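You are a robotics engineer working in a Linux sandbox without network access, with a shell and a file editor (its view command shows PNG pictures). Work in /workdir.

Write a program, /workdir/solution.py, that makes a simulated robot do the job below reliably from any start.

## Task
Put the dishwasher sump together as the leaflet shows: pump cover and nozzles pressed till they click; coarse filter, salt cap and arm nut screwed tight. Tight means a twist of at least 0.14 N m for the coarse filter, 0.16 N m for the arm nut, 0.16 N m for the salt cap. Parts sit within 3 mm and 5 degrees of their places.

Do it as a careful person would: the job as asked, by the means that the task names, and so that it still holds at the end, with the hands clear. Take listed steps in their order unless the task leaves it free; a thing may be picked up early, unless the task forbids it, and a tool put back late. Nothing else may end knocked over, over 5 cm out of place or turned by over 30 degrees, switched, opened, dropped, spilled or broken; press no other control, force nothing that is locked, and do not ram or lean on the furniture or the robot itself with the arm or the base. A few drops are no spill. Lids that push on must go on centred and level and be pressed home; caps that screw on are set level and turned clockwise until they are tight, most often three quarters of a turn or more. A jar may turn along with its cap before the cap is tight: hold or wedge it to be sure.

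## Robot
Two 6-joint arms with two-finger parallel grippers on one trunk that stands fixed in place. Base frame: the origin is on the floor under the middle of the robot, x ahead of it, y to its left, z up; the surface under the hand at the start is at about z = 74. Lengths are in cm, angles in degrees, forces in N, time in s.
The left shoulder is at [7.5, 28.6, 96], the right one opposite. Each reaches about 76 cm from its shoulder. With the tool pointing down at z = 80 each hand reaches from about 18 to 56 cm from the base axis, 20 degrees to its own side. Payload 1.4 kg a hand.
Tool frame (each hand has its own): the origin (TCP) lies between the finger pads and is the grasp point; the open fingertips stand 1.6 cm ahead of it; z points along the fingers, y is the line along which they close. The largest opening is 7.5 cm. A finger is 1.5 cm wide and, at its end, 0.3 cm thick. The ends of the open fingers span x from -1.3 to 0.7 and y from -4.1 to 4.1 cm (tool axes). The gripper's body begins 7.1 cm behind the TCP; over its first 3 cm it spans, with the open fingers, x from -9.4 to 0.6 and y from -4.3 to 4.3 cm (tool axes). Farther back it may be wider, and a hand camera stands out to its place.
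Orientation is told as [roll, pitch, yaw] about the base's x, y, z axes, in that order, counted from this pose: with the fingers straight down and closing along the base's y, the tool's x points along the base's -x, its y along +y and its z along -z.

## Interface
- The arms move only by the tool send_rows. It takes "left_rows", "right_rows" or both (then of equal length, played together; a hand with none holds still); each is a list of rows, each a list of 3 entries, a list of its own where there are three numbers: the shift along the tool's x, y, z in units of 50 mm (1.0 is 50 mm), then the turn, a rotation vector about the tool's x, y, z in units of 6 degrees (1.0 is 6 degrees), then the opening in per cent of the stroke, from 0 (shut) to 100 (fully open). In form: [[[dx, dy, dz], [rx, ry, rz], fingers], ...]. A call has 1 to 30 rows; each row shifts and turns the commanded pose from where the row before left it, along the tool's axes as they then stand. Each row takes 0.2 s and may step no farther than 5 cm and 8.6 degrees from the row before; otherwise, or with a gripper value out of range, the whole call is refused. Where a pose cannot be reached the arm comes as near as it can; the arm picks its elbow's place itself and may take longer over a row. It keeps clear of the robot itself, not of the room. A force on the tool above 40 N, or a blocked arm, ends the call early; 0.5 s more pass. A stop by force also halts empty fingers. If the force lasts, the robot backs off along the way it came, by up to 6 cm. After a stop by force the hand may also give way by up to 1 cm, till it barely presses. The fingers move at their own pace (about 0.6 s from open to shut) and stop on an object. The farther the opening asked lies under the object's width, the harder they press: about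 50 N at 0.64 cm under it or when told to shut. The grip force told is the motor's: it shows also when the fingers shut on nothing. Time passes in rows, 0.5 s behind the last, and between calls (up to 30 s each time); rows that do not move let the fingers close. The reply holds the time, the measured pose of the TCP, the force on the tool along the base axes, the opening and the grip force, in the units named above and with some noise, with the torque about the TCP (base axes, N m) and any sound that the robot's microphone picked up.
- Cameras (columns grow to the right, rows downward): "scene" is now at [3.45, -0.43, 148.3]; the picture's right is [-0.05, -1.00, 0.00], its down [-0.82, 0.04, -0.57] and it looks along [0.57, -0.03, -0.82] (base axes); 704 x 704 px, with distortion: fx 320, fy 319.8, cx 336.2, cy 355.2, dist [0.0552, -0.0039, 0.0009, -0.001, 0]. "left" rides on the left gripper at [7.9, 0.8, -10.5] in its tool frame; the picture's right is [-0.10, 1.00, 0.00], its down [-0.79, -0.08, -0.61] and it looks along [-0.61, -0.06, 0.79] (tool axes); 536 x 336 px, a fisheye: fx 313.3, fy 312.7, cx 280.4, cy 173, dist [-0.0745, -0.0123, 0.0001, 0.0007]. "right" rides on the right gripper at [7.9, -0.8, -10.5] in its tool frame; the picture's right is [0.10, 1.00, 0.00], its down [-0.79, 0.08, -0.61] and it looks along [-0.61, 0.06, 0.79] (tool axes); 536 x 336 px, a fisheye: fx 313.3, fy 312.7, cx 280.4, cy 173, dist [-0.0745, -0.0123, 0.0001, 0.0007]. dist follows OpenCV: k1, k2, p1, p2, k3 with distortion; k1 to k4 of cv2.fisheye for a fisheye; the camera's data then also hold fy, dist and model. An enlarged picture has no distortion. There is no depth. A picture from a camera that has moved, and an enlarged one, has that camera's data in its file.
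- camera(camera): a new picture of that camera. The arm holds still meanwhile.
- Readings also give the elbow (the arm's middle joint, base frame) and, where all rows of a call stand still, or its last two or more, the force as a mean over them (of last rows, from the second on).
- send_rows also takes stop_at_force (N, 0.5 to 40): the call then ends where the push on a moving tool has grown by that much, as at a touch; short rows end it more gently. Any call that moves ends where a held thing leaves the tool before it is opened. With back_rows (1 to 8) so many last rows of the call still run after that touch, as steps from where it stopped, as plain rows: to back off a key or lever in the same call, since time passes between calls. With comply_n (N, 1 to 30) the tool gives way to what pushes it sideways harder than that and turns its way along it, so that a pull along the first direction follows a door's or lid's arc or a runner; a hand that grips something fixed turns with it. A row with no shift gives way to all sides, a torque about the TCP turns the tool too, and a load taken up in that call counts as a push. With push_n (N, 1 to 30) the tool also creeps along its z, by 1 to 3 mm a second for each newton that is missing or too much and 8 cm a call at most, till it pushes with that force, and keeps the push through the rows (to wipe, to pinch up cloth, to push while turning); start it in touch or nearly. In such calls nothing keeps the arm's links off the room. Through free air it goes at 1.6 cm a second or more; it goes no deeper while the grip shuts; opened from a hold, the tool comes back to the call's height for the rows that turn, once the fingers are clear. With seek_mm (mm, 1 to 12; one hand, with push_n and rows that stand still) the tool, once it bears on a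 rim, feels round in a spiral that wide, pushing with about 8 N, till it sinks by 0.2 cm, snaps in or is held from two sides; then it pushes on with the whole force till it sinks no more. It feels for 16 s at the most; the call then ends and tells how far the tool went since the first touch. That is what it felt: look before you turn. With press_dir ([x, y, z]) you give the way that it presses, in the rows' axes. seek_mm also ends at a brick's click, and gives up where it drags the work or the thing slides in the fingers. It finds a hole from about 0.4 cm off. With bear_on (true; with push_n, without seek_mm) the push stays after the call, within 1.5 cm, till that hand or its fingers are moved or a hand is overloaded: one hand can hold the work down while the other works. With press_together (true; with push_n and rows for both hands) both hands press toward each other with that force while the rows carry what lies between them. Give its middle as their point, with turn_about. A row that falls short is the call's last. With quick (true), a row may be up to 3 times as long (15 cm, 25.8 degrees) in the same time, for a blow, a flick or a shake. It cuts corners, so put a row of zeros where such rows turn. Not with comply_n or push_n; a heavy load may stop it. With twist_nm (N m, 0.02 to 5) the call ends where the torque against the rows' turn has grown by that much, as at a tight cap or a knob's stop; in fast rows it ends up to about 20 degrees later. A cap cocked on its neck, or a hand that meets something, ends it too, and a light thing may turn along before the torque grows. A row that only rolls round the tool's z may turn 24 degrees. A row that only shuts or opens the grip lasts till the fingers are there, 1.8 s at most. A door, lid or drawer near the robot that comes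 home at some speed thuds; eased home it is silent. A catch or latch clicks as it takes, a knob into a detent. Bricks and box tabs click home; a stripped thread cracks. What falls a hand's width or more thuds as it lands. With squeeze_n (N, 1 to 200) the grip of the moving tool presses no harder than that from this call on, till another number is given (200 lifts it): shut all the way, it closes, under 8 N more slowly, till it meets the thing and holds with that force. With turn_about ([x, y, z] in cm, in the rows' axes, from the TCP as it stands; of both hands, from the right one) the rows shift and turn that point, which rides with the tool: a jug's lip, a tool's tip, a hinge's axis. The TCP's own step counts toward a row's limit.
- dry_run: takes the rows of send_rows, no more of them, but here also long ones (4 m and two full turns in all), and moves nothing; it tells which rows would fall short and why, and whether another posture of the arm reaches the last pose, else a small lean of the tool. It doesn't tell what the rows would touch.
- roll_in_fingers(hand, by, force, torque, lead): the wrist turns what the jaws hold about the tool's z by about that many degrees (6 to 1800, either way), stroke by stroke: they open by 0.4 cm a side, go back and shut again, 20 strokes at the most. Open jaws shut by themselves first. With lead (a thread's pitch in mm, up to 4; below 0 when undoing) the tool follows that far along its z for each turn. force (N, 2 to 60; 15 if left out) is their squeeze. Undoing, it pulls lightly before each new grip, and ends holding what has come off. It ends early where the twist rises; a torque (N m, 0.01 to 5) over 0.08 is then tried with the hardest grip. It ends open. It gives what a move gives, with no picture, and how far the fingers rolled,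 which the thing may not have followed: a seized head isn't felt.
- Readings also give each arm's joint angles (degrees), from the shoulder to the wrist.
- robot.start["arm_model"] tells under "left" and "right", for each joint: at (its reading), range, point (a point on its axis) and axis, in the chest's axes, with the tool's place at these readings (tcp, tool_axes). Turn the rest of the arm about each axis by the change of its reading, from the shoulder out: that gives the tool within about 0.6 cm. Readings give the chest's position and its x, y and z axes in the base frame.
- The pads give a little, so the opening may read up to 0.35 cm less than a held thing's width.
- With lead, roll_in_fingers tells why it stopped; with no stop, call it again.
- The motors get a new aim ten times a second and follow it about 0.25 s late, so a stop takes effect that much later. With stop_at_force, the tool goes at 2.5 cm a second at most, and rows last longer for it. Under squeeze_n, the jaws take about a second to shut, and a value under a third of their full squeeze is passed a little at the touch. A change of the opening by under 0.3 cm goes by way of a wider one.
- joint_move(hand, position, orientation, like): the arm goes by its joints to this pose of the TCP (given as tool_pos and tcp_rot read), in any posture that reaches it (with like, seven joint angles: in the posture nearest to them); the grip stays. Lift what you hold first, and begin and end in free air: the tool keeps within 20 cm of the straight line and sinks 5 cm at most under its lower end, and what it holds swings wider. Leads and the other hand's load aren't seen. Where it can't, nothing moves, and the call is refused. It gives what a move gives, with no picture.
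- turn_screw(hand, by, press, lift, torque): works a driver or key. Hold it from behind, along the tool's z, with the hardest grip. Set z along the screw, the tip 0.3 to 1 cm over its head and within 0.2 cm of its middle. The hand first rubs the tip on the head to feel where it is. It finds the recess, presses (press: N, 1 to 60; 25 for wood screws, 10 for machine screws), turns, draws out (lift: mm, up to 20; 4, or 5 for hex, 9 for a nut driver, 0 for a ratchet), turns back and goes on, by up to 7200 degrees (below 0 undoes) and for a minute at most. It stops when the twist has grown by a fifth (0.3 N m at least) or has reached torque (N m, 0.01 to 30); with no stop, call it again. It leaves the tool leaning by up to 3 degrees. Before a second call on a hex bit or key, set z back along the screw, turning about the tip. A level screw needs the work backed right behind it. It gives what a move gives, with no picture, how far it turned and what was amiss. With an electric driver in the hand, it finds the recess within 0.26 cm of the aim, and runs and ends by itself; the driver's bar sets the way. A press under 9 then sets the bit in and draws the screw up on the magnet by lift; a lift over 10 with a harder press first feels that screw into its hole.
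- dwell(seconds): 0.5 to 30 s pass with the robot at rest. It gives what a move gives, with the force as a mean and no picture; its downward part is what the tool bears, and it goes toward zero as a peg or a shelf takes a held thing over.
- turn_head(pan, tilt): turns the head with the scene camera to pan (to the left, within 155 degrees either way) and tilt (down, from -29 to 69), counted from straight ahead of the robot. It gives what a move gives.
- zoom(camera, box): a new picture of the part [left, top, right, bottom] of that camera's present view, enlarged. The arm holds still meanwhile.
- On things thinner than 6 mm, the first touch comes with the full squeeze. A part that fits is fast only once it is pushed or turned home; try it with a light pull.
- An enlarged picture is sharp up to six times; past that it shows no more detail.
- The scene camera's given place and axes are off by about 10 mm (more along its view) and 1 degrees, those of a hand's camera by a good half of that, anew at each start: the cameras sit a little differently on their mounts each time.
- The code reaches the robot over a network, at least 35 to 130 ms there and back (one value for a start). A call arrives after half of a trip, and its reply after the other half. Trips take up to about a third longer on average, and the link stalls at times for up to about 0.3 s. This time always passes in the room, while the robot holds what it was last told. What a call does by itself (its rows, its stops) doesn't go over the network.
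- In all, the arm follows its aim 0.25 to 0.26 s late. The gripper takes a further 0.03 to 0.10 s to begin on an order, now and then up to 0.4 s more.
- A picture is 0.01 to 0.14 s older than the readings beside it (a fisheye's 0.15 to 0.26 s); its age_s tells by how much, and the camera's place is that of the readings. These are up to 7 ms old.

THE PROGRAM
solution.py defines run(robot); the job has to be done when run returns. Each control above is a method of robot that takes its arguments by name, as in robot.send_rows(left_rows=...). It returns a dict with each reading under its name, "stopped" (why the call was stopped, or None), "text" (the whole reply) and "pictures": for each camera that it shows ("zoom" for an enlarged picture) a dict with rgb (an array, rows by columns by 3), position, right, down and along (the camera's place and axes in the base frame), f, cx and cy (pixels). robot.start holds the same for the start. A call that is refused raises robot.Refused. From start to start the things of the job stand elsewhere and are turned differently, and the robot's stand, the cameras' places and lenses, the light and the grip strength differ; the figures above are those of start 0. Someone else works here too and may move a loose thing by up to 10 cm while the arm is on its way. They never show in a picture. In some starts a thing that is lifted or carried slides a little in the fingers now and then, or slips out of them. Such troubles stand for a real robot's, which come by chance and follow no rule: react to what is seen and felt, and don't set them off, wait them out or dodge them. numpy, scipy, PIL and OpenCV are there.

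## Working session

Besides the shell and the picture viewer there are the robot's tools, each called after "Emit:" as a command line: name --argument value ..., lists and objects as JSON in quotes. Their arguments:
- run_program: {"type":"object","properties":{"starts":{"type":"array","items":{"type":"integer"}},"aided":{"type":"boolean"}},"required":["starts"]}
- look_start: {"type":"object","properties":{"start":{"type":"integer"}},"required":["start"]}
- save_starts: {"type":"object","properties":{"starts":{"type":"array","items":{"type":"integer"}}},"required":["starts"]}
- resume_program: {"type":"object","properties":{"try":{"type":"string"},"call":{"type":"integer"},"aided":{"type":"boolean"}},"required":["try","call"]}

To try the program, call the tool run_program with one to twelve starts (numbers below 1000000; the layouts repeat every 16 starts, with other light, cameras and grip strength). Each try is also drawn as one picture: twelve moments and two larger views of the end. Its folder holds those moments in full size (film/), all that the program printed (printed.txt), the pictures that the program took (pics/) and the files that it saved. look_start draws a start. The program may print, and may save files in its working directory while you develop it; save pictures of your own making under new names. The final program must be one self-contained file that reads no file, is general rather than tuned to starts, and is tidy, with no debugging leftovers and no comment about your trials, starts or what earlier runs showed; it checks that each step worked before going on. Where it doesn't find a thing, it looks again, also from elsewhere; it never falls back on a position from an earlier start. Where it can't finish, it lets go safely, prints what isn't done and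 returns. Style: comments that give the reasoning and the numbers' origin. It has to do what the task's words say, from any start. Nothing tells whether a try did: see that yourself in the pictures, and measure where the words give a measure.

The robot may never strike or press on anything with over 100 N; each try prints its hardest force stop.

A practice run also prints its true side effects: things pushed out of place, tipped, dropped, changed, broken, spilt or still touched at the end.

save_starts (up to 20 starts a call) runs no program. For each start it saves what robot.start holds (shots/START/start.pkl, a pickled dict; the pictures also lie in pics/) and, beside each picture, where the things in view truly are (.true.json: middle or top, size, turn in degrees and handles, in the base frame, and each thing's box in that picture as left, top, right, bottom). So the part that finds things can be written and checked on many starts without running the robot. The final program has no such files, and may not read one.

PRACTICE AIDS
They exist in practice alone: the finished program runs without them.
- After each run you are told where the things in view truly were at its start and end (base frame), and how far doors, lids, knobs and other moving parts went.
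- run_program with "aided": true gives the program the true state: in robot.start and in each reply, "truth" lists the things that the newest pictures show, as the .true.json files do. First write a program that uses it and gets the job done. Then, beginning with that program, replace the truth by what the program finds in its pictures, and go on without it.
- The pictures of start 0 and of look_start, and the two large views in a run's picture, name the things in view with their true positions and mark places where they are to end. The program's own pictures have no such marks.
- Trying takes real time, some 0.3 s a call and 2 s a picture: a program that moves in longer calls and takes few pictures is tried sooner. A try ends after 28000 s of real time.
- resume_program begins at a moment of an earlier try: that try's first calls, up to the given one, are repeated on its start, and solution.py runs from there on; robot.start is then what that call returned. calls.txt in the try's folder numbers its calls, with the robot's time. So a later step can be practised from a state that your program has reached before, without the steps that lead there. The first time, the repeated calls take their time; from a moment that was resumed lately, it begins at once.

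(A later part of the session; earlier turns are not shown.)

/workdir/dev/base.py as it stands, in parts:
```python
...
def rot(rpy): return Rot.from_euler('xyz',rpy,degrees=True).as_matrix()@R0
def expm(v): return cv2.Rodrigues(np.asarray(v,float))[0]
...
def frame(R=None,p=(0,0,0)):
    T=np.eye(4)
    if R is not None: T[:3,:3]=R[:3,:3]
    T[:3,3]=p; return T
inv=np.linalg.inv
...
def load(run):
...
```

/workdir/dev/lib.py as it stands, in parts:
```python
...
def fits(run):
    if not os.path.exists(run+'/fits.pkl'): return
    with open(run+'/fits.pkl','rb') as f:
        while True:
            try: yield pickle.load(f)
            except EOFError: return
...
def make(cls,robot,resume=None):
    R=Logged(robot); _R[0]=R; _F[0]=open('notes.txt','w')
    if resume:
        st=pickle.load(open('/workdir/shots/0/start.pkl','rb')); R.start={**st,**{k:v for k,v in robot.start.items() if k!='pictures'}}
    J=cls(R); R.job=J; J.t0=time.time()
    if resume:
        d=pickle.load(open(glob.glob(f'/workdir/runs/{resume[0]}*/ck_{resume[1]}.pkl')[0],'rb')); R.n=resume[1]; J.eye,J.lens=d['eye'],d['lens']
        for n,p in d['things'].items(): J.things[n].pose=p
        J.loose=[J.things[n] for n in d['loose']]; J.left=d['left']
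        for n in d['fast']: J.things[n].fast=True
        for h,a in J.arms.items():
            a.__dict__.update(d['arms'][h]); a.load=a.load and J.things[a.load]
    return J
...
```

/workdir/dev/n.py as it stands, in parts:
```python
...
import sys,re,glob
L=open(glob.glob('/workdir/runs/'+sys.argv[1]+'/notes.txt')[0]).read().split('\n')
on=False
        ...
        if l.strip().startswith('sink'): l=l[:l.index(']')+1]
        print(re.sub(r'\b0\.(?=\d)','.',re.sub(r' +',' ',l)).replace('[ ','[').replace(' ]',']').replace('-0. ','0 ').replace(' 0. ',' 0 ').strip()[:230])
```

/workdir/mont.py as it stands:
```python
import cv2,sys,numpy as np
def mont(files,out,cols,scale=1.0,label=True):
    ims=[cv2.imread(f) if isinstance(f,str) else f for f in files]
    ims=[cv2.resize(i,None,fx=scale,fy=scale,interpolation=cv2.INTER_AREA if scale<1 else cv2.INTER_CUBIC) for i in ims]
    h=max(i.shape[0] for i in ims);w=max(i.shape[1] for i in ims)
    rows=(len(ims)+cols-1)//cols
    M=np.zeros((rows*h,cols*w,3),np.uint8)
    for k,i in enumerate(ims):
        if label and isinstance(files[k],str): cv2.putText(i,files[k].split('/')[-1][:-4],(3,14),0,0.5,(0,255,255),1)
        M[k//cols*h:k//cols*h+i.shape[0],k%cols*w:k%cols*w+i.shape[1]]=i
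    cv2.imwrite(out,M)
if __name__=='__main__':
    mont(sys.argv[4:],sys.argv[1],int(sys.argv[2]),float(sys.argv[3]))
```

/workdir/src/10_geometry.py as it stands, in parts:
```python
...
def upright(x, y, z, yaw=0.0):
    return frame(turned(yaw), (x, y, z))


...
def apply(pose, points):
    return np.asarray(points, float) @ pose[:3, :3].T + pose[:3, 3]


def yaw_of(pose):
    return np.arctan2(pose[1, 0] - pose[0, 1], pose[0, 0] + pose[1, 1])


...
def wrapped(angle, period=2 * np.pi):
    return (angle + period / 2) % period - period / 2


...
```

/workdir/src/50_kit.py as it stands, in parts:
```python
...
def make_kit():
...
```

```bash
cd /workdir; cat > dev/m.py <<'E'
"""m.py run pattern before after [exclude] [max]: context round matches in notes"""
import sys,re,glob
for f in sorted(glob.glob('/workdir/runs/'+sys.argv[1]+'/notes.txt')):
    L=[l for l in open(f).read().split('\n') if not (len(sys.argv)>5 and sys.argv[5] and re.search(sys.argv[5],l))]
    I=[i for i,l in enumerate(L) if re.search(sys.argv[2],l)][:int(sys.argv[6]) if len(sys.argv)>6 else 99]; done=-1
    for i in I:
        if i-int(sys.argv[3])>done+1 or done<0: print('--',f.split('/')[-2])
        for j in range(max(done+1,i-int(sys.argv[3])),min(len(L),i+int(sys.argv[4])+1)):
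            l=L[j]; done=j
            print(re.sub(r'\b0\.(?=\d)','.',re.sub(r' +',' ',l)).replace('[ ','[').replace(' ]',']').replace('-0. ','0 ').replace(' 0. ',' 0 ').replace('np.float64','').strip()[:200])
E
python dev/m.py '018*' 'slid too far' 7 0 'sight|options|sink [0-9]*\.[0-9]* XXX'
```

```text
-- 018_start15
SEATED flat sieve [.02 .07 .02] [-.23 -.09 -.17] [([49.0, -4.0, 79.8], [79.2, 80.4], 0, -90.0)]
CK 169 fine filter t=597 cpu=84 sim=0
PICK fine filter left 8.01 36.0 [65.07 5.66 74.]
at grasp 2 [-.24 .23 -.8 .38 .97 .02] 50.629
shut 5.61 5.67
load fine filter .865 373 [-.28 .06 -.2 -.23 -.23 -.16] 5.56
load fine filter .843 373 [.02 0 -.02 .03 .07 .01] 5.56
MISHAP the fine filter has slid too far in the fingers 185
-- 018_start16
survey: lost fine filter
survey fine filter .815 (array([63.93, 22.57, 74.]), 0)
PICK fine filter left 3.751 33.0 [63.93 22.57 74.]
at grasp 2 [-.05 -.04 -.23 .09 .34 -.05] 47.124
shut 5.57 5.67
load fine filter .876 380 [-.08 -.07 -.12 .23 -.03 -.13] 5.52
load fine filter .88 381 [0 0 .01 0 .03 .01] 5.52
MISHAP the fine filter has slid too far in the fingers 167
-- 018_start16
start [.07 -.28 .71 -.27 -.28 -39.21] .12
start [.09 -.47 .75 -.36 -.54 -59.22] .07
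bear -4 [.66 -.64 2.4 -1.41 -1.43 -.56] [-3.29 2.27 -1.41]
BLOCKED 1.05 (0, 0, 0)
sink 2.55 [.06 -.02 2.92 -.31 .15 .11]
sink 1.90 [.11 -.11 2.15 -.15 0 .15]
load coarse filter .72 300 [.02 .01 -.03 1.3 4.41 2.66] 4.6
MISHAP the coarse filter has slid too far in the fingers 285
-- 018_start19
SEATED flat sieve [.03 -.01 .05] [-.05 .3 -.44] [([49.0, -4.1, 79.8], [79.2, 80.4], 0, -90.0)]
CK 162 fine filter t=574 cpu=81 sim=0
PICK fine filter left 2.466 27.0 [58.93 15.19 74.]
at grasp 2 [-.14 .09 -.46 .05 .36 -.05] 46.667
shut 5.54 5.67
load fine filter .85 383 [-.09 .05 -.05 -.29 -.17 -.04] 5.51
load fine filter .853 382 [0. 0 -.01 .03 .03 -.01] 5.51
MISHAP the fine filter has slid too far in the fingers 178
-- 018_start24
SEATED fine filter [-.1 .07 .09] [.5 .61 -0.] [([48.5, -4.5, 78.4], [75.4, 81.4], 0, -128.0)]
CK 228 coarse filter t=825 cpu=113 sim=0
PICK coarse filter left 3.355 30.0 [57.87 11.81 74.]
at grasp 0 [-.01 -.01 -.06 -.1 .33 -.26] 44.2
shut 4.69 4.8
load coarse filter .791 443 [0 .03 0 -.48 -.09 -.59] 4.65
load coarse filter .774 450 [0. 0 -.01 .23 .01 .4] 4.65
MISHAP the coarse filter has slid too far in the fingers 242
-- 018_start46
SEATED fine filter [.03 -.02 .08] [.41 .64 -0.] [([48.6, -4.5, 78.4], [75.4, 81.4], 0, -124.0)]
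CK 184 coarse filter t=630 cpu=93 sim=0
PICK coarse filter left 4.133 36.0 [64.98 21.52 74.]
at grasp 0 [-.06 0 -.1 -.13 -.01 -.46] 45.826
shut 4.68 4.8
load coarse filter .786 436 [-.04 -.01 -.19 -.1 -.94 -.35] 4.66
load coarse filter .768 434 [0. 0 -.01 .12 .01 .13] 4.66
MISHAP the coarse filter has slid too far in the fingers 198
```

```bash
cd /workdir && python dev/m.py '018_start26' 'MISHAP' 7 2 'sight|options' 3; python dev/m.py '018_start43' 'left the tool' 6 6 'sight|options' 1
```

```text
-- 018_start26
start [-.32 .09 .54 .03 .64 -59.52] .09
bear -4 [-.18 -.01 .79 -.03 .36 -.22] [-3.46 2.35 -3.34]
SCREW 34.0 10.0
placed coarse filter .821 306 [.01 -.04 -.13 .04 -.01 -1.27]
regrip 2 [.12 .07 -.05 -.11 -.24 .09] 3.92 76.472
stroke 17.719 .04 [-4.1 1.3 .4] 3.89 [([48.5, -4.5, 80.2], [76.5, 83.8], 0, -179.0)]
regrip 2 [-.04 .01 -.39 .05 .11 .02] 4.66 76.465
MISHAP the fingers missed the coarse filter 252
at grasp 0 [-.01 0 .03 .02 -.11 .07] 46.026
shut .7 .75
-- 018_start26
SEATED yellow nozzle 1 [-.01 -.04 .02] [.61 -.48 0.] [([51.2, -19.3, 85.4], [84.4, 86.4], 1, -41.0)]
CK 818 t=1890 cpu=212 sim=0
placed nozzle arm .942 430 [.01 0 .02 .03 -.06 .1]
STRAIGHT -2.721
at grasp 0 [.03 .05 .09 -.04 -.04 .14] 48.202
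shut 2.48 2.45
!! ['right hand out of reach, approached as far as the arm can: row 2 (row 2: joint 4 at its end (1 is at the shoulder); short by .8 cm and .0 degrees)']
MISHAP the right arm fell short: out of reach 834
!! ['right hand out of reach, approached as far as the arm can: row 1 (row 1: joint 4 at its end (1 is at the shoulder); short by .9 cm and .0 degrees)']
MISHAP the right arm fell short: out of reach 835
!! ['right hand out of reach, approached as far as the arm can: row 1 (row 1: joint 4 at its end (1 is at the shoulder); short by 2.0 cm and .0 degrees)']
MISHAP the right arm fell short: out of reach 836
-- 018_start43
SEATED thrust ring [-.06 -.02 .04] [-.04 .34 -0.] [([50.8, -10.8, 83.4], [83.0, 83.8], 0, -22.0)]
CK 442 nozzle arm t=1251 cpu=144 sim=0
PICK nozzle arm right 1.875 27.0 [63.43 -34.78 74.]
at grasp 0 [-.01 .01 .06 -.13 -.65 -.06] 46.292
shut 3.28 3.25
load nozzle arm .945 521 [-.01 -.07 .05 .43 -.17 .29] 3.22
!! ['stopped in row 16 (right hand): the held thing left the tool; the commanded pose is now the measured one']
MISHAP the right arm fell short: stopped in row 16 (right hand): the held thing left the tool; the commanded pose is now the measured one 455
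survey nozzle arm .551 (array([59.37, -15.83, 74.]), 78)
MISHAP no hand can get at the nozzle arm 462
MISHAP no hand can get at the nozzle arm 464
MISHAP no hand can get at the nozzle arm 466
MISHAP no hand can get at the nozzle arm 468
```

```bash
cd /workdir && cat > dev/l.py <<'E'
"""l.py run from to [thing]: calls with commanded and read motion"""
from base import *
L=load(glob.glob('/workdir/runs/'+sys.argv[1])[0]); a,b=int(sys.argv[2]),int(sys.argv[3])
P=lambda r,h: frame(rot(r[h+'_tcp_rot']),r[h+'_tool_pos'])
aim={h:P(L[0][3],h) for h in('left','right')}; h='right'
for n,name,k,r in L[1:]:
    if name=='send_rows':
        h='left' if 'left_rows' in k else 'right'
        for d,w,g in k[h+'_rows']: aim[h]=aim[h]@frame(expm(np.radians(w)*6),np.array(d)*5)
    if name=='joint_move': h=k['hand']; aim[h]=frame(rot(k['orientation']),k['position'])
    if a<=n<=b:
        T=[(t['centre'],t['tilt'],t['yaw']) for t in r.get('truth',[]) if len(sys.argv)>4 and t['name']==sys.argv[4]]
        if name=='send_rows': print(n,len(k[h+'_rows']),h[0],'aim',aim[h][:3,3],'read',np.array(r[h+'_tool_pos']),r[h+'_gripper_width'],np.round(r[h+'_ft_force']).astype(int),*[f'{x[:5]}={y}' for x,y in k.items() if 'rows' not in x],*T,'STOP' if r['stopped'] else '','OOR' if 'out of reach' in r['text'] else '')
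        else: print(n,name,*T)
    if name=='send_rows' and r['stopped']: aim[h]=P(r,h)
E
cd dev; python l.py 018_start24 229 240 'coarse filter'; python l.py 018_start19 164 176 'fine filter'; python l.py 018_start15 172 183 'fine filter'; python l.py 018_start26 829 845 'nozzle arm'; python l.py 018_start43 450 460 'nozzle arm'
```

```text
229 25 l aim [26.64 47.08 99.28] read [26.69 46.93 99.23] 6.67 [-1 -2 -2] ([57.3, 14.9, 77.6], 0, -124.0)  
230 zoom ([57.3, 14.9, 77.6], 0, -124.0)
231 zoom ([57.3, 14.9, 77.6], 0, -124.0)
232 23 l aim [57.15 14.94 84.65] read [57.27 15.05 85.02] 7.47 [ 3 -1  1] ([57.3, 14.9, 77.6], 0, -124.0)  
233 zoom ([57.3, 14.9, 77.6], 0, -124.0)
234 7 l aim [56.96 14.71 82.82] read [57.12 14.89 83.26] 7.47 [0 0 1] ([57.3, 14.9, 77.6], 0, -124.0)  
235 zoom ([57.3, 14.9, 77.6], 0, -124.0)
236 8 l aim [56.89 14.57 80.45] read [56.99 14.67 80.81] 5.77 [0 0 1] ([57.3, 14.9, 77.6], 0, -124.0)  
237 4 l aim [56.94 14.62 79.97] read [57.03 14.73 80.28] 5.77 [0 1 0] ([57.3, 14.9, 77.6], 0, -124.0)  
238 1 l aim [56.94 14.62 79.97] read [56.94 14.81 79.95] 4.69 [0 1 0] squee=22 ([57.3, 14.9, 77.7], 0, -124.0)  
239 4 l aim [56.84 14.72 82.07] read [56.56 14.94 81.2 ] 4.65 [ 0  1 -2] squee=200 ([56.8, 15.0, 78.8], 1, -124.0)  
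240 zoom ([56.8, 15.0, 78.8], 1, -124.0)
164 zoom ([60.7, 15.3, 77.0], 0, -93.0)
165 zoom ([60.7, 15.3, 77.0], 0, -93.0)
166 23 l aim [60.3  14.55 84.63] read [60.39 14.47 85.1 ] 7.46 [-6  1 -2] ([60.7, 15.3, 77.0], 0, -93.0)  
167 zoom ([60.7, 15.3, 77.0], 0, -93.0)
168 7 l aim [60.59 14.68 82.67] read [60.55 14.5  82.98] 7.46 [-4  0  0] ([60.7, 15.3, 77.0], 0, -93.0)  
169 zoom ([60.7, 15.3, 77.0], 0, -93.0)
170 3 l aim [60.73 14.98 81.85] read [60.63 14.82 82.12] 6.68 [-4  1  0] ([60.7, 15.3, 77.0], 0, -93.0)  
171 4 l aim [60.8  14.98 81.38] read [60.9  14.62 81.9 ] 6.68 [ 7 -2  0] ([60.7, 15.3, 77.0], 0, -93.0)  
172 2 l aim [60.66 15.14 81.21] read [60.69 14.9  81.23] 6.68 [ 2 -1  1] ([60.7, 15.3, 77.0], 0, -93.0)  
173 3 l aim [60.68 15.08 81.51] read [60.58 14.91 81.2 ] 6.68 [ 4  0 -1] ([60.7, 15.3, 77.0], 0, -93.0)  
174 1 l aim [60.68 15.08 81.51] read [60.61 14.97 81.35] 5.54 [-3  0  0] squee=22 ([60.8, 15.3, 77.0], 0, -93.0)  
175 4 l aim [60.54 15.22 83.69] read [60.17 15.11 82.97] 5.51 [ 0  0 -2] squee=200 ([60.3, 15.4, 78.6], 1, -93.0)  
176 zoom ([60.3, 15.4, 78.6], 1, -93.0)
172 zoom ([64.8, 5.7, 77.0], 0, -81.0)
173 26 l aim [64.2   5.17 84.23] read [64.18  5.23 84.48] 7.5 [-12   5   0] ([64.8, 5.7, 77.0], 0, -81.0)  
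174 zoom ([64.8, 5.7, 77.0], 0, -81.0)
175 6 l aim [64.54  5.3  82.75] read [64.47  5.03 83.15] 7.5 [-5  3 -1] ([64.8, 5.7, 77.0], 0, -81.0)  
176 zoom ([64.8, 5.7, 77.0], 0, -81.0)
177 4 l aim [64.68  5.52 81.78] read [64.68  5.21 82.4 ] 6.7 [ 0 -1  1] ([64.8, 5.7, 77.0], 0, -81.0)  
178 5 l aim [64.64  5.6  81.07] read [64.4   5.41 80.96] 6.7 [-3  0  0] ([64.8, 5.7, 77.0], 0, -81.0)  
179 4 l aim [64.82  5.53 81.53] read [64.79  5.21 81.98] 6.7 [-12   4   0] ([64.8, 5.7, 77.0], 0, -81.0)  
180 3 l aim [64.69  5.61 81.27] read [64.39  5.54 80.8 ] 6.7 [ 5 -2  0] ([64.8, 5.7, 77.0], 0, -81.0)  
181 1 l aim [64.69  5.61 81.27] read [64.5   5.45 81.32] 5.61 [-7  4 -1] squee=22 ([65.0, 5.8, 77.4], 0, -81.0)  
182 4 l aim [64.22  5.88 83.48] read [63.91  5.73 82.86] 5.56 [ 4 -1  0] squee=200 ([64.3, 6.1, 78.8], 1, -81.0)  
183 zoom ([64.3, 6.1, 78.8], 1, -81.0)
829 3 r aim [ 50.83 -17.94  85.14] read [ 50.62 -17.9   85.62] 2.48 [3 0 3] ([50.8, -10.8, 84.8], 1, -90.0)  
830 1 r aim [ 50.78 -17.77  85.16] read [ 50.53 -17.84  85.61] 2.48 [-3 -2  0] ([50.8, -10.8, 84.8], 1, -90.0)  
831 1 r aim [ 50.53 -17.84  85.61] read [ 50.5  -17.9   85.67] 2.48 [6 1 0] ([50.8, -10.8, 84.8], 1, -90.0)  
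832 1 r aim [ 50.53 -17.84  85.61] read [ 50.48 -17.85  85.64] 3.66 [1 0 0] ([50.8, -10.8, 84.8], 0, -90.0)  
833 6 r aim [ 50.47 -17.89  89.65] read [ 50.26 -17.91  89.42] 3.66 [-1  0 -1] squee=200 ([50.8, -10.8, 84.8], 0, -90.0)  
834 13 r aim [ 47.21 -12.45  93.62] read [ 49.62 -18.16  92.62] 3.66 [6 2 0] ([50.8, -10.8, 84.8], 0, -90.0)  OOR
835 5 r aim [ 43.6  -10.19  99.95] read [ 48.93 -18.24  94.27] 3.66 [8 2 3] ([50.8, -10.8, 84.8], 0, -90.0)  OOR
836 4 r aim [ 40.97  -8.7  104.84] read [ 48.43 -18.3   95.  ] 3.66 [ 1  0 -1] ([50.8, -10.8, 84.8], 0, -90.0)  OOR
837 4 r aim [ 38.84  -7.66 109.11] read [ 48.12 -18.42  95.44] 3.66 [3 1 0] ([50.8, -10.8, 84.8], 0, -90.0)  OOR
838 4 r aim [ 37.03  -6.91 113.  ] read [ 47.86 -18.51  95.78] 3.66 [-6 -3 -3] ([50.8, -10.8, 84.8], 0, -90.0)  OOR
839 3 r aim [ 35.42  -6.31 116.59] read [ 47.61 -18.56  96.29] 3.66 [-3 -1 -1] ([50.8, -10.8, 84.8], 0, -90.0)  OOR
840 3 r aim [ 34.21  -6.09 119.75] read [ 47.49 -18.64  96.38] 3.66 [ 0  0 -1] ([50.8, -10.8, 84.8], 0, -90.0)  OOR
841 3 r aim [ 33.07  -5.93 122.83] read [ 47.38 -18.67  96.83] 3.66 [1 0 0] ([50.8, -10.8, 84.8], 0, -90.0)  OOR
842 3 r aim [ 32.28  -6.11 125.53] read [ 47.26 -18.67  97.09] 3.66 [1 0 0] ([50.8, -10.8, 84.8], 0, -90.0)  OOR
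843 3 r aim [ 31.57  -6.3  127.98] read [ 47.17 -18.73  97.14] 3.66 [ 0  0 -1] ([50.8, -10.8, 84.8], 0, -90.0)  OOR
844 3 r aim [ 30.87  -6.48 130.38] read [ 47.19 -18.7   97.48] 3.66 [ 0  0 -1] ([50.8, -10.8, 84.8], 0, -90.0)  OOR
845 3 r aim [ 30.28  -6.66 132.45] read [ 47.08 -18.71  97.92] 3.66 [3 1 1] ([50.8, -10.8, 84.8], 0, -90.0)  OOR
450 3 r aim [ 61.91 -35.24  77.3 ] read [ 62.03 -35.42  77.9 ] 4.21 [0 0 1] ([62.2, -35.5, 75.0], 0, -103.0)  
451 5 r aim [ 61.86 -35.19  76.7 ] read [ 61.96 -35.34  77.32] 4.21 [1 0 2] ([62.3, -35.5, 75.0], 0, -103.0)  
452 1 r aim [ 61.86 -35.19  76.7 ] read [ 62.03 -35.46  77.27] 3.28 [-4  0  2] squee=22 ([62.4, -35.4, 75.0], 0, -103.0)  
453 4 r aim [ 61.92 -35.3   79.21] read [ 61.23 -35.34  78.22] 3.22 [-1  0 -1] squee=200 ([61.4, -35.3, 75.8], 2, -103.0)  
454 zoom ([61.4, -35.3, 75.8], 2, -103.0)
455 16 r aim [ 50.5  -10.34  93.04] read [ 50.52 -10.36  92.99] 0.0 [ 0 -1  0] ([53.6, -14.3, 81.2], 91, -98.0) STOP 
456 1 r aim [ 50.52 -10.36  92.99] read [ 50.52 -10.37  93.  ] 0.0 [-1 -1  0] ([53.6, -14.3, 81.2], 91, -98.0)  
457 1 r aim [ 50.52 -10.36  92.99] read [ 50.53 -10.39  93.  ] 1.1 [ 0  0 -1] ([53.6, -14.3, 81.2], 91, -98.0)  
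458 5 r aim [ 50.53 -10.39 100.03] read [ 50.32 -10.49 100.26] 1.1 [-4 -2 -3] ([53.6, -14.3, 81.2], 91, -98.0)  
459 joint_move ([53.6, -14.3, 81.2], 91, -98.0)
460 17 r aim [ 25.56 -44.88  99.98] read [ 25.84 -44.99  99.95] 1.1 [0 0 0] ([53.6, -14.3, 81.2], 91, -98.0)  
```

View /workdir/runs/018_start43/film.png

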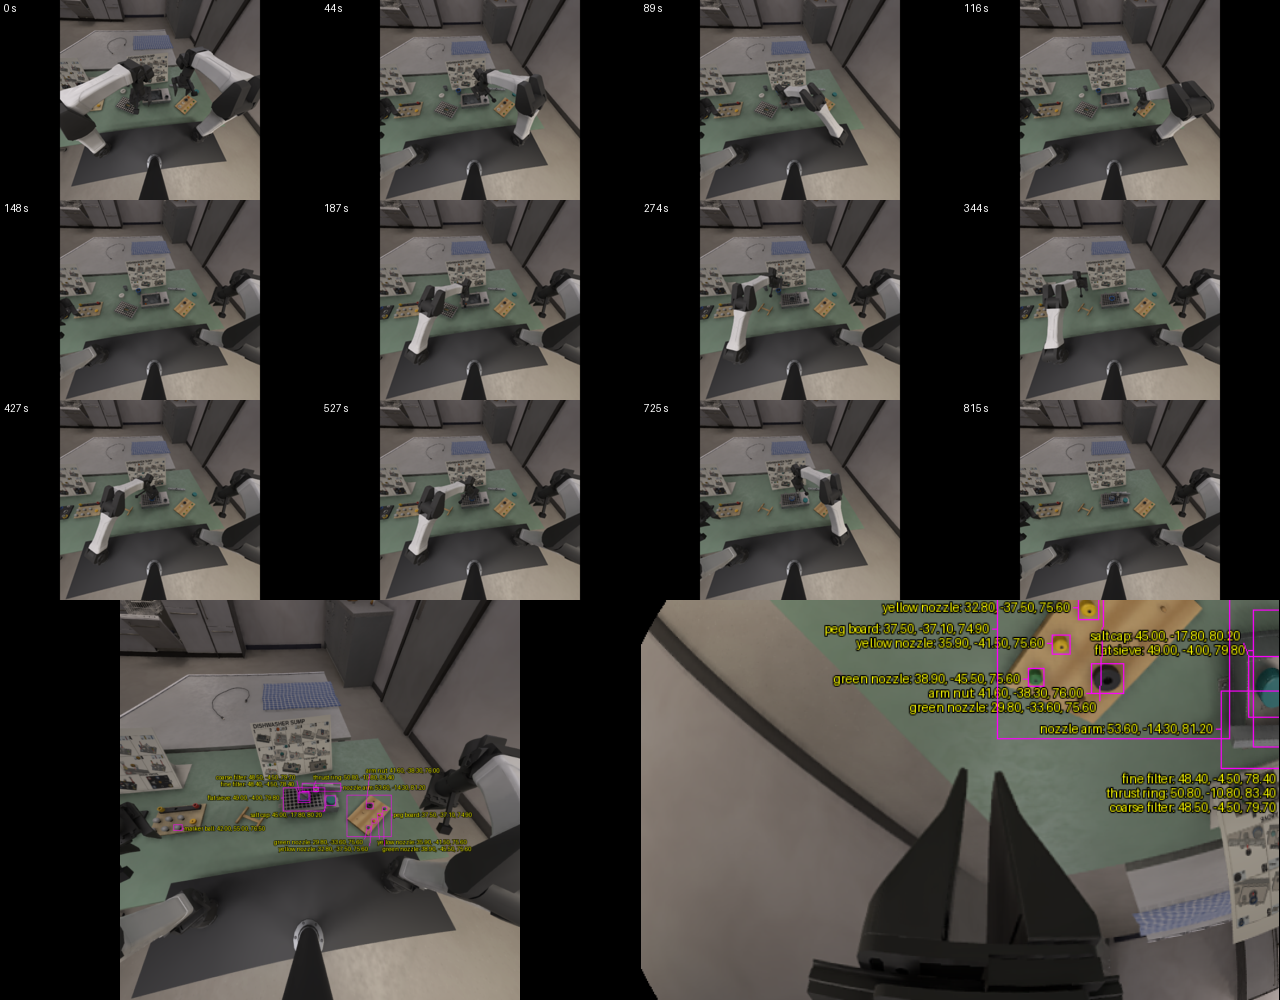

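```bash
cd /workdir && python dev/m.py '018*' 'BLOCKED' 0 0 '' | uniq -c; python dev/m.py '018_start19' 'PICK coarse' 0 30 'sight|options|sink [1-9]' 1;  python dev/m.py '018_start46' 'slid too' 0 42 'sight|options|sink [1-9]' 1
```

```text
      1 -- 018_start15
      1 BLOCKED 3.8 (0, 0, 0)
      1 -- 018_start15
      1 BLOCKED 1.05 (0, 0, 0)
      1 -- 018_start15
      1 BLOCKED 1.05 (0, 0, 0)
      1 -- 018_start15
      1 BLOCKED 1.05 (-.2, 0, 0)
      1 -- 018_start15
      1 BLOCKED 1.05 (.2, 0, 0)
      1 -- 018_start15
      1 BLOCKED 1.05 (0, .2, 0)
      1 -- 018_start15
      1 BLOCKED 1.05 (0, -.2, 0)
      1 -- 018_start15
      1 BLOCKED 2.9 (0, 0, 0)
      1 -- 018_start15
      1 BLOCKED .7 (0, 0, 0)
      1 -- 018_start15
      1 BLOCKED .7 (0, 0, 0)
      1 -- 018_start15
      1 BLOCKED .7 (0, 0, 0)
      1 -- 018_start15
      1 BLOCKED .7 (-.2, 0, 0)
      1 -- 018_start15
      1 BLOCKED .7 (0, 0, 0)
      1 -- 018_start16
      1 BLOCKED 1.05 (0, 0, 0)
      1 -- 018_start16
      1 BLOCKED 1.05 (0, 0, 0)
      1 -- 018_start16
      1 BLOCKED .7 (0, 0, 0)
      1 -- 018_start16
      1 BLOCKED .7 (0, 0, 0)
      1 -- 018_start16
      1 BLOCKED .7 (0, 0, 0)
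      1 -- 018_start16
      1 BLOCKED .7 (-.2, 0, 0)
      1 -- 018_start19
      1 BLOCKED 1.05 (0, 0, 0)
      1 -- 018_start19
      1 BLOCKED 1.05 (0, 0, 0)
      1 -- 018_start19
      1 BLOCKED 1.05 (-.2, 0, 0)
      1 -- 018_start19
      1 BLOCKED 1.05 (.2, 0, 0)
      1 -- 018_start19
      1 BLOCKED 1.05 (0, .2, 0)
      1 -- 018_start19
      1 BLOCKED 1.05 (0, -.2, 0)
      1 -- 018_start19
      1 BLOCKED .7 (0, 0, 0)
      1 -- 018_start19
      1 BLOCKED .7 (0, 0, 0)
      1 -- 018_start19
      1 BLOCKED .7 (0, 0, 0)
      1 -- 018_start26
      1 BLOCKED 1.7 (0, 0, 0)
      1 -- 018_start26
      1 BLOCKED .7 (0, 0, 0)
      1 -- 018_start43
      1 BLOCKED 2.9 (0, 0, 0)
      1 -- 018_start46
      1 BLOCKED 1.05 (0, 0, 0)
      1 -- 018_start46
      1 BLOCKED 1.05 (0, 0, 0)
      1 -- 018_start46
      1 BLOCKED 1.05 (-.2, 0, 0)
      1 -- 018_start46
      1 BLOCKED 1.05 (.2, 0, 0)
      1 -- 018_start46
      1 BLOCKED 1.05 (0, .2, 0)
      1 -- 018_start46
      1 BLOCKED 1.05 (0, -.2, 0)
      1 -- 018_start46
      1 BLOCKED 1.05 (0, 0, 0)
      1 -- 018_start46
      1 BLOCKED 1.05 (0, 0, 0)
      1 -- 018_start46
      1 BLOCKED 1.05 (-.2, 0, 0)
      1 -- 018_start46
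      1 BLOCKED 1.05 (.2, 0, 0)
      1 -- 018_start46
      1 BLOCKED 1.05 (0, .2, 0)
      1 -- 018_start46
      1 BLOCKED 1.05 (0, -.2, 0)
      1 -- 018_start46
      1 BLOCKED .7 (0, 0, 0)
      1 -- 018_start46
      1 BLOCKED .7 (0, 0, 0)
-- 018_start19
PICK coarse filter left 2.661 27.0 [54.67 23.23 74.]
at grasp 1 [.03 0 -.06 -.13 .12 -.38] 41.13
shut 4.68 4.8
load coarse filter .735 457 [.01 .05 0 -.23 -.37 -.31] 4.63
load coarse filter .746 456 [.01 0 -.03 -.25 -.12 -.51] 4.63
load coarse filter .75 454 [-.01 0 .03 .17 .1 .37] 4.63
load coarse filter .706 308 [.01 .01 -.01 -.17 .05 -.02] 4.63
sink .55 [.18 -.16 .92 -.33 -.06 -.08]
bear 3 [-.01 -.11 .65 -.12 .21 .02] [-1.5 .9 3.]
start [.03 -.21 .68 -.28 -.02 -19.65] .06
start [.08 -.13 .64 -.25 -.14 -39.59] .06
start [.04 -.17 .61 .18 -.2 -59.37] .04
bear -4 [.53 -.45 1.65 -.8 -1.24 -.46] [.39 -.49 -.86]
BLOCKED 1.05 (0, 0, 0)
load coarse filter .712 311 [.01 0 -.01 .1 2.65 -.62] 4.63
sink .55 [-.08 0 .83 .15 .14 .08]
bear 3 [-.1 .06 .77 .26 .44 -.16] [.5 .7 2.6]
start [-.11 .05 .76 .08 .12 -19.45] .04
start [-.1 .03 .82 -.06 .02 -39.33] .08
start [-.1 .05 .68 .15 .25 -59.24] .03
bear -4 [.42 -.41 1.43 -.78 -.97 -.38] [-.7 .75 -1.07]
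BLOCKED 1.05 (0, 0, 0)
load coarse filter .688 309 [.05 0 -.07 -.17 -.23 -1.29] 4.63
sink .55 [.16 -.02 .87 -.14 -.22 .22]
bear 3 [.05 -.02 .75 -.01 .07 .08] [0. 0 4.4]
start [.01 -.12 .79 -.14 .08 -19.28] .08
start [.08 -.07 .79 -.37 -.36 -39.23] .09
start [.06 -.01 .72 .01 -.22 -59.29] .08
bear -4 [.39 -.49 1.97 -.78 -1.07 -.35] [-2.99 2.49 -1.38]
BLOCKED 1.05 (-.2, 0, 0)
load coarse filter .714 318 [-.03 0 .07 .26 1.3 .43] 4.63
-- 018_start46
MISHAP the coarse filter has slid too far in the fingers 198
load coarse filter .775 435 [0 0 0 -.76 -.03 -1.14] 4.66
PUT coarse filter [34. -1.5 74.] 40.0
load coarse filter .757 437 [0 0 .01 .15 0 .31] 4.66
sink .40 [0 .01 .45 -.07 .04 -.14]
sink -.60 [.49 -.69 .42 -1.39 -1.02 -.23]
PICK coarse filter right 2.1 18.0 [34.64 -2.21 74.08]
at grasp 0 [-.11 -.05 -.05 .09 -.28 .03] 35.404
shut 4.64 4.8
load coarse filter .753 469 [-.03 .03 0 .08 .16 -.33] 4.62
load coarse filter .719 470 [0 .01 .01 .03 .05 .43] 4.62
load coarse filter .743 470 [0. 0 0 .07 .01 .05] 4.62
load coarse filter .72 329 [.02 0 -.03 .02 .13 .08] 4.62
sink .55 [.05 .02 .85 .08 -.09 -.15]
bear 3 [-.04 .02 .77 .09 .21 -.16] [1.6 1.1 3.8]
start [-.03 .08 .76 .39 .19 -19.48] .07
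start [-.02 .02 .73 .04 -.04 -39.2] .07
start [-.05 .01 .72 -.06 -.02 -59.37] .09
bear -4 [.48 .29 1.5 .58 -1. -.41] [-2.22 -1.13 -1.62]
BLOCKED 1.05 (0, 0, 0)
load coarse filter .716 331 [0 0 0 .05 .3 .05] 4.62
sink .55 [-.01 0 .81 .02 .19 .2]
bear 3 [-.09 .04 .76 .02 .19 .1] [1.5 .3 3.2]
start [-.02 -.02 .71 .11 .39 -19.26] .09
start [-.05 .08 .72 .19 -.19 -38.81] .05
start [-.01 .03 .74 -.19 -.09 -58.44] .08
bear -4 [.55 .21 1.56 .42 -.79 -.52] [-2.77 -1.59 -1.56]
BLOCKED 1.05 (0, 0, 0)
load coarse filter .725 328 [-.01 0 .02 .14 .1 .09] 4.62
sink .55 [-.09 -.02 .8 .17 .15 .19]
bear 3 [-.13 -.01 .76 .26 .11 .19] [1.1 .5 2.4]
start [.11 .04 .75 -.03 .19 -19.05] .08
start [.09 .04 .75 .18 -.21 -39.02] .07
start [.1 -.04 .72 .09 -.14 -58.47] .06
bear -4 [.47 .18 1.51 .51 -.88 -.55] [2.55 1.56 -.89]
BLOCKED 1.05 (-.2, 0, 0)
load coarse filter .722 330 [.03 0 0 -.35 -.65 -.05] 4.62
sink .55 [.09 .02 .78 .13 .24 .18]
bear 3 [.07 -.01 .74 .02 .49 .13] [1.1 .5 2.8]
start [.01 -.08 .71 -.14 .33 -19.18] .03
start [-.15 -.25 .68 -.14 .13 -39.17] .06
start [-.23 -.17 .74 -.68 .24 -59.06] .13
bear -4 [.58 .21 1.66 .47 -.95 -.35] [-1.35 -.78 -1.11]
```

```bash
cd /workdir && python - <<'E'
import re,glob,numpy as np
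np.set_printoptions(precision=2,suppress=True,linewidth=170)
for f in sorted(glob.glob('runs/018*/notes.txt')):
    cur=None
    for l in open(f):
        if l.startswith('PICK'): cur=l.split('[')[0][5:] if 'nozzle 1' in l or 'nozzle 2' in l else None
        if not cur: continue
        v=lambda: np.array(re.search(r'\[(.*?)\]',l)[1].split(),float)
        if 'sink 0.95' in l or 'sink 0.80' in l: a=v()[:3]
        if 'sink 0.20' in l: s=v()[:3]; B=[]; snap=False
        if 'snap' in l: snap=True
        if 'bear' in l: B.append(v()[2])
        if 'BLOCKED' in l or 'SEATED' in l and B:
            c=cur.split(); print(f[14:16],c[0][0]+c[2],c[3][0],c[5][:2],'pre',a,'touch',s,np.array(B),'OK' if snap else 'BLOCK'); B=[]
E
```

```text
15 g1 r 18 pre [-0.07  0.03  1.02] touch [ 0.16 -0.07  0.58] [ 0.43  0.3   0.18  0.09 -0.03 -0.15] BLOCK
15 g1 r 18 pre [0.1  0.02 0.81] touch [0.15 0.04 0.36] [ 0.19 -0.05 -0.47] OK
15 g2 r 24 pre [-0.02 -0.02  1.03] touch [0.12 0.1  0.45] [ 0.18 -0.06 -0.56] OK
15 y1 r 18 pre [-0.02 -0.08  0.9 ] touch [0.06 0.02 0.42] [ 0.15 -0.07 -0.19 -0.35 -0.48 -0.62] BLOCK
15 y1 r 18 pre [ 0.02 -0.01  1.01] touch [0.16 0.07 0.56] [ 0.13 -0.11 -0.25 -0.36 -0.49 -0.64] BLOCK
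15 y1 r 18 pre [ 0.03 -0.04  0.73] touch [ 0.03 -0.02  0.38] [ 0.03 -0.16 -0.3  -0.42 -0.55 -0.7 ] BLOCK
15 y1 r 18 pre [ 0.02 -0.06  0.62] touch [ 0.02 -0.06  0.37] [-0.08 -0.38 -0.83] OK
15 y2 r 27 pre [ 0.02 -0.09  0.72] touch [0.11 0.04 0.52] [-0.67] BLOCK
15 y2 r 27 pre [0.05 0.04 1.2 ] touch [0.1  0.08 0.48] [ 0.02 -0.33 -0.9 ] OK
16 g1 r 18 pre [0.22 0.01 1.1 ] touch [0.12 0.04 0.38] [ 0.24 -0.01 -0.44] OK
16 g2 r 24 pre [-0.05  0.    0.78] touch [-0.    0.03  0.52] [ 0.25 -0.03 -0.5 ] OK
16 y1 r 18 pre [0.06 0.02 1.08] touch [ 0.01 -0.12  0.39] [ 0.17 -0.01 -0.2  -0.29 -0.42 -0.55] BLOCK
16 y1 r 18 pre [-0.16 -0.    0.73] touch [0.13 0.06 0.62] [ 0.14 -0.13 -0.48 -0.89] OK
16 y2 r 27 pre [0.07 0.07 1.09] touch [0.09 0.02 0.24] [-0.02 -0.16 -0.29 -0.41 -0.53 -0.78] BLOCK
16 y2 r 27 pre [-0.06 -0.02  0.98] touch [0.21 0.18 0.91] [ 0.31  0.06 -0.09 -0.19 -0.3  -0.45] BLOCK
16 y2 r 27 pre [-0.05  0.03  1.13] touch [0.13 0.14 0.57] [ 0.05 -0.21 -0.31 -0.45 -0.51 -0.65] BLOCK
16 y2 r 27 pre [0.05 0.08 1.37] touch [0.09 0.05 0.2 ] [-0.3  -0.65 -1.09] OK
19 g1 r 21 pre [-0.08 -0.05  0.79] touch [ 0.1  -0.    0.38] [ 0.34  0.24  0.19  0.11  0.04 -0.04] BLOCK
19 g1 r 21 pre [-0.05  0.07  1.  ] touch [0.06 0.08 0.63] [ 0.29  0.06 -0.42] OK
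19 g2 r 24 pre [-0.01  0.05  0.8 ] touch [0.12 0.05 0.41] [ 0.29  0.23  0.16  0.11  0.07 -0.01] BLOCK
19 g2 r 24 pre [ 0.02 -0.    1.34] touch [0.15 0.16 0.81] [-0.08] BLOCK
19 g2 r 24 pre [-0.01  0.11  0.91] touch [0.08 0.13 0.54] [ 0.29  0.14 -0.09 -0.48] OK
19 y1 r 15 pre [-0.13 -0.03  0.68] touch [0.03 0.07 0.32] [ 0.01 -0.22 -0.69] OK
19 y2 r 27 pre [0.06 0.02 0.89] touch [ 0.01 -0.01  0.53] [ 0.11 -0.2  -0.58] OK
24 g1 r 21 pre [ 0.05 -0.    1.21] touch [ 0.07 -0.07  0.41] [ 0.16 -0.08 -0.47] OK
24 g2 r 18 pre [-0.07 -0.05  0.91] touch [0.09 0.04 0.52] [ 0.26  0.05 -0.21 -0.57] OK
24 y1 r 27 pre [-0.01  0.03  0.59] touch [ 0.13 -0.07  0.32] [ 0.03 -0.32 -0.81] OK
24 y2 r 15 pre [ 0.06 -0.05  1.1 ] touch [0.09 0.03 0.62] [ 0.16 -0.15 -0.64] OK
26 g1 r 18 pre [-0.09  0.03  0.84] touch [0.05 0.01 0.45] [ 0.37  0.3   0.19  0.08 -0.59] OK
26 g2 r 24 pre [0.16 0.04 0.93] touch [0.09 0.08 0.61] [ 0.35  0.14 -0.38] OK
26 y1 r 18 pre [0.03 0.04 1.06] touch [0.17 0.09 0.37] [ 0.12 -0.03 -0.15 -0.24 -0.33 -0.46] BLOCK
26 y1 r 18 pre [-0.01  0.    0.93] touch [ 0.31 -0.01  0.43] [ 0.01 -0.26 -0.76] OK
33 g1 r 12 pre [-0.02 -0.02  1.16] touch [0.11 0.08 0.47] [ 0.21  0.02 -0.22 -0.59] OK
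33 g2 r 24 pre [-0.05 -0.12  0.6 ] touch [ 0.08 -0.01  0.48] [ 0.17 -0.13 -0.59] OK
33 y1 r 18 pre [-0.09 -0.04  0.79] touch [0.27 0.03 0.71] [ 0.14 -0.22 -0.53 -0.99] OK
33 y2 r 24 pre [0.06 0.06 1.18] touch [0.02 0.05 0.23] [-0.14 -0.46 -0.9 ] OK
46 g1 r 15 pre [ 0.01 -0.02  0.9 ] touch [0.09 0.07 0.49] [ 0.41  0.29  0.23  0.12  0.06 -0.02] BLOCK
46 g1 r 15 pre [-0.01 -0.08  1.  ] touch [0.09 0.11 0.48] [ 0.31  0.19  0.11  0.   -0.6 ] OK
46 g2 r 24 pre [ 0.02 -0.03  0.83] touch [0.15 0.02 0.33] [ 0.2  -0.02 -0.54] OK
46 y1 r 18 pre [-0.13 -0.06  0.74] touch [0.15 0.09 0.72] [ 0.21 -0.01 -0.16 -0.3  -0.41 -0.55] BLOCK
46 y1 r 18 pre [0.15 0.07 0.95] touch [0.02 0.   0.26] [ 0.06 -0.08 -0.22 -0.84] OK
46 y2 r 27 pre [0.02 0.03 0.52] touch [0.03 0.08 0.31] [ 0.04 -0.27 -0.81] OK
```

```bash
cd /workdir && cat > dev/bias2.py <<'E'
from lib import *
kit=make_kit(); R=collections.defaultdict(list)
for run in sorted(glob.glob('/workdir/runs/'+sys.argv[1])):
    L={n:r for n,_,_,r in load(run)}; seen=set(); per=collections.defaultdict(list); F=list(fits(run))
    for i,d in enumerate(F):
        if (d['n'],d['name']) in seen or d['name']=='sump': continue
        seen.add((d['n'],d['name']))
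        TS=upright(48.98,-7.23,74,-np.pi/2)@inv(d['others']['sump']); T=L[d['n']].get('truth',[])
        if d['name']=='nozzle arm' and d['fit'][0][2,3]>83 and d['others']['arm nut'][2,3]>80:
            t=[t for t in T if t['name']=='nozzle arm'][0]; P=TS@d['fit'][0]
            for nm,p in d['others'].items():
                if 'nozzle ' in nm and 85.6<p[2,3]<87:
                    p=TS@p; c=apply(p,kit[nm].shape.middle); u=min([u for u in T if nm.startswith(u['name'])],key=lambda u:norm(u['centre']-c))
                    x=np.sign(apply(inv(P),c)[0])*(4.77 if 'green' in nm else 8.44); Q=upright(50.81,-10.8,83.8,yaw_of(P)+wrapped(t['yaw']*DEG-yaw_of(P),np.pi))
                    e=np.r_[c-u['centre'],apply(P,(x,0,1.35))-apply(Q,(x,0,1.35))]; R[nm].append(e); per['all'].append(e)
    if per: print(run[-7:],np.mean(per['all'],0),np.std(per['all'],0))
for k,v in R.items(): print(k,len(v),np.mean(v,0),np.std(v,0))
E
python dev/bias2.py '018*'
```

```text
start15 [ 0.14 -0.02  0.03 -0.34 -0.    0.03] [0.06 0.03 0.11 1.05 0.24 0.11]
start16 [ 0.09 -0.   -0.06 -0.07 -0.03  0.02] [0.05 0.03 0.06 0.08 0.04 0.13]
start19 [ 0.05  0.02  0.01  0.33  0.2  -0.01] [0.07 0.06 0.06 0.69 0.38 0.12]
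start24 [ 0.13  0.04 -0.03  0.03 -0.03 -0.03] [0.05 0.04 0.03 0.02 0.07 0.03]
start26 [ 0.11  0.01 -0.03 -0.03 -0.03 -0.02] [0.08 0.03 0.03 0.1  0.02 0.01]
start33 [ 0.1  -0.   -0.07 -0.05 -0.03 -0.03] [0.05 0.06 0.06 0.07 0.07 0.09]
start46 [ 0.08  0.02 -0.05 -0.04 -0.03 -0.04] [0.05 0.03 0.03 0.06 0.02 0.06]
green nozzle 1 10 [ 0.09  0.02 -0.05  0.01 -0.03 -0.05] [0.05 0.05 0.07 0.06 0.05 0.08]
green nozzle 2 11 [ 0.09  0.01 -0.02  0.27  0.16 -0.03] [0.07 0.04 0.03 0.64 0.36 0.08]
yellow nozzle 1 13 [ 0.12  0.01  0.02 -0.02 -0.05  0.04] [0.08 0.04 0.11 0.07 0.06 0.1 ]
yellow nozzle 2 11 [ 0.1  -0.02 -0.04 -0.38  0.03  0.01] [0.07 0.03 0.04 0.98 0.22 0.11]
```

```bash
cd /workdir && python dev/m.py '018_start15' 'PICK yellow nozzle 2' 8 32 'sight|options' 1; python dev/m.py '018_start19' 'PICK green nozzle 2' 0 42 'sight|options|sink [1]|bear [1269]' 1 | tail -28; python dev/bias.py '018*' 2>&1 | tail -20; cat dev/bias.py
```

```text
-- 018_start15
CK 997 t=2277 cpu=262 sim=0
placed nozzle arm .887 440 [-.14 .18 -.02 -.68 -1.32 .1]
STRAIGHT -12.036
at grasp 0 [-.01 -.08 -.05 -.19 -.02 -.11] 46.471
shut 2.48 2.45
placed nozzle arm .855 472 [.2 -.16 .2 -1.33 -1. .81]
STRAIGHT -1.182
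CK 1017 yellow nozzle 2 t=2305 cpu=267 sim=0
PICK yellow nozzle 2 right 4.422 27.0 [41.7 -36.72 74.6]
at grasp 0 [.1 .03 .02 -.02 .01 .16] 27.216
shut 1.41 1.5
load yellow nozzle 2 .911 131 [-.09 .04 .11 -.85 -.18 1.48] 1.34
load yellow nozzle 2 .899 130 [0 .01 .01 .64 0 -.9] 1.34
placed nozzle arm .751 414 [.01 .11 -.26 -.2 .5 -.99]
sink 2.20 [-.25 .13 2.08 .15 .08 .46]
sink 1.55 [-.07 .14 1.68 .08 .14 .46]
load yellow nozzle 2 .883 130 [0. 0 0 .3 0 -.43] 1.34
placed nozzle arm .848 442 [-.03 -.24 .11 .56 -.24 .63]
sink 1.20 [-.06 .02 .7 -.49 .12 .23]
sink .95 [.02 -.09 .72 -.48 .12 .23]
sink .20 [.11 .04 .52 -.24 -.19 .24]
bear 3 [-.89 -.43 -.67 -1.43 2.14 -.13] [1.2 .1 1.1]
BLOCKED .7 (0, 0, 0)
sink 1.55 [-.02 0 1.8 -.29 .02 .07]
load yellow nozzle 2 .886 130 [0. 0 -.01 0 .01 -0.] 1.34
placed nozzle arm .367 446 [-.02 .06 -.02 -.02 .27 -.51]
placed nozzle arm .717 428 [.03 -.13 -.05 -.25 .92 -23.78]
sink 1.20 [-.06 .15 1.56 .34 -.6 .15]
sink .95 [.05 .04 1.2 .22 -.44 .14]
sink .20 [.1 .08 .48 .2 -.44 .13]
bear 3 [.07 .22 .02 .27 .01 .3] [2.3 1.5 2.1]
bear 6 [.01 .2 -.33 .33 .06 .14] [-3.1 -1.37 4.64]
!! ['heard: snap']
bear 9 [.01 .12 -.9 .07 .37 .22] [2.83 1.85 9.16]
placed nozzle arm .871 306 [.02 .06 .09 .11 -1.18 2.16]
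placed yellow nozzle 2 .878 179 [.08 .02 -.06 .62 -.89 .02]
SEATED yellow nozzle 2 [.06 .01 -.06] [.49 -1.12 -0.] [([53.8, -2.9, 85.4], [84.4, 86.4], 2, -29.0)]
CK 1062 laying the nozzle arm along the sump t=2382 cpu=280 sim=0
placed nozzle arm .911 417 [-.01 .05 -.04 -.1 -.06 -.03]
STRAIGHT 20.824
at grasp 0 [-.02 -.02 -.05 .06 -.07 .14] 44.153
sink .95 [.02 0 1.34 -.01 -.13 .16]
sink .20 [.15 .16 .81 .37 -.61 .22]
bear 3 [-.66 -.39 -.08 -.87 1.92 -.1] [-.6 .4 .6]
BLOCKED .7 (0, 0, 0)
load green nozzle 2 .877 127 [0 0 0 -.05 -.01 .06] 1.35
placed nozzle arm .329 520 [.06 -.01 -.02 -1.51 -1.21 9.91]
placed nozzle arm .329 517 [-.07 .09 .02 .34 -.42 12.1]
placed nozzle arm .882 477 [-.05 -.01 .08 .81 -.54 -2.84]
sink .95 [.05 -.09 .97 .09 -.01 .25]
sink .80 [-.01 .11 .91 .14 -.1 .25]
sink .20 [.08 .13 .54 .38 -.43 .19]
bear 3 [-.07 -.29 .29 -.75 .28 -.12] [1.7 .8 1.7]
!! ['heard: snap']
placed nozzle arm .893 462 [.12 -.01 .05 .22 .33 3.26]
placed green nozzle 2 .857 177 [-.11 -.02 -.02 -2.16 2.13 .08]
SEATED green nozzle 2 [-.08 .01 -.02] [-1.48 1.94 0.] [([47.7, -7.2, 85.4], [84.4, 86.4], 1, -4.0)]
CK 949 t=2217 cpu=241 sim=0
placed nozzle arm .921 460 [-.05 -.02 -.07 -.07 -.19 -.03]
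STRAIGHT -41.627
at grasp 0 [-.05 .01 .07 -.3 -.19 -.29] 45.498
shut 2.44 2.45
placed nozzle arm .85 481 [0 -.2 -.06 -.09 -.75 .16]
STRAIGHT -19.333
at grasp 0 [.07 0 .09 -.02 -.14 -.02] 45.97
shut 2.44 2.45
placed nozzle arm .867 472 [-.04 -.06 .09 .24 -.95 .69]
STRAIGHT -.646
CK 986 yellow nozzle 1 t=2273 cpu=250 sim=0
Traceback (most recent call last):
  File "/workdir/dev/bias.py", line 5, in <module>
    run='/workdir/runs/'+run; L={e[0]:e[3] for e in load(run)}; D=[]
                                                    ~~~~^^^^^
  File "/workdir/dev/base.py", line 26, in load
    with open(run+'/log.pkl','rb') as f:
         ~~~~^^^^^^^^^^^^^^^^^^^^^
FileNotFoundError: [Errno 2] No such file or directory: '/workdir/runs/018*/log.pkl'
"""bias.py runs...: error of the load's seen place against the truth, in the sump's frame"""
from lib import *
kit=make_kit(); TS=upright(49.13,-7.27,74,-np.pi/2); res=collections.defaultdict(list)
for run in sys.argv[1:]:
    run='/workdir/runs/'+run; L={e[0]:e[3] for e in load(run)}; D=[]
    for d in fits(run):
        D=(D+[d])[-3:]
        if len(D)==3 and D[0]['name']!='sump' and D[1]['name']==D[2]['name']=='sump' and D[1]['n']==D[2]['n']==D[0]['n']+1:
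            a,b,c=D; k=kit[a['name']]; vs=[viewof(b),viewof(c)]; oth=[(kit[n].shape,p) for n,p in b['others'].items() if n in kit]
            S=snapped(vs,[(kit['sump'].shape,np.eye(4))],b['fit'][0],b['fit'][0],doubt(.2,.2,1,1),oth)
            pr=doubt(.1,.1,.7,4); r=unit(a['fit'][0][:3,3]-a['pose'][:3,3]); pr[:3,:3]+=.1*np.outer(r,r)
            F=fitted(vs[1:],[(k.shape,np.eye(4))],a['fit'][0],pr,[(kit[n].shape,p) for n,p in a['others'].items() if n in kit])
            k.pose=TS@inv(S.pose)@F.pose; t=truth(L[a['n']],k)
            if not t: continue
            e=k.centre-t[0][0]; r=unit(k.centre-(TS@inv(S.pose)@vs[1].pose)[:3,3]); h=unit(r*(1,1,0))
            res[k.name.rstrip(' 12'),run[-7:]].append([e@h,e@np.cross(UP,h),e[2],F.quality,S.quality,tilt_of(k.pose)/DEG,t[0][2]])
for k,v in res.items(): print(k,len(v),np.median(v,0),np.std(v,0)[:3])
```

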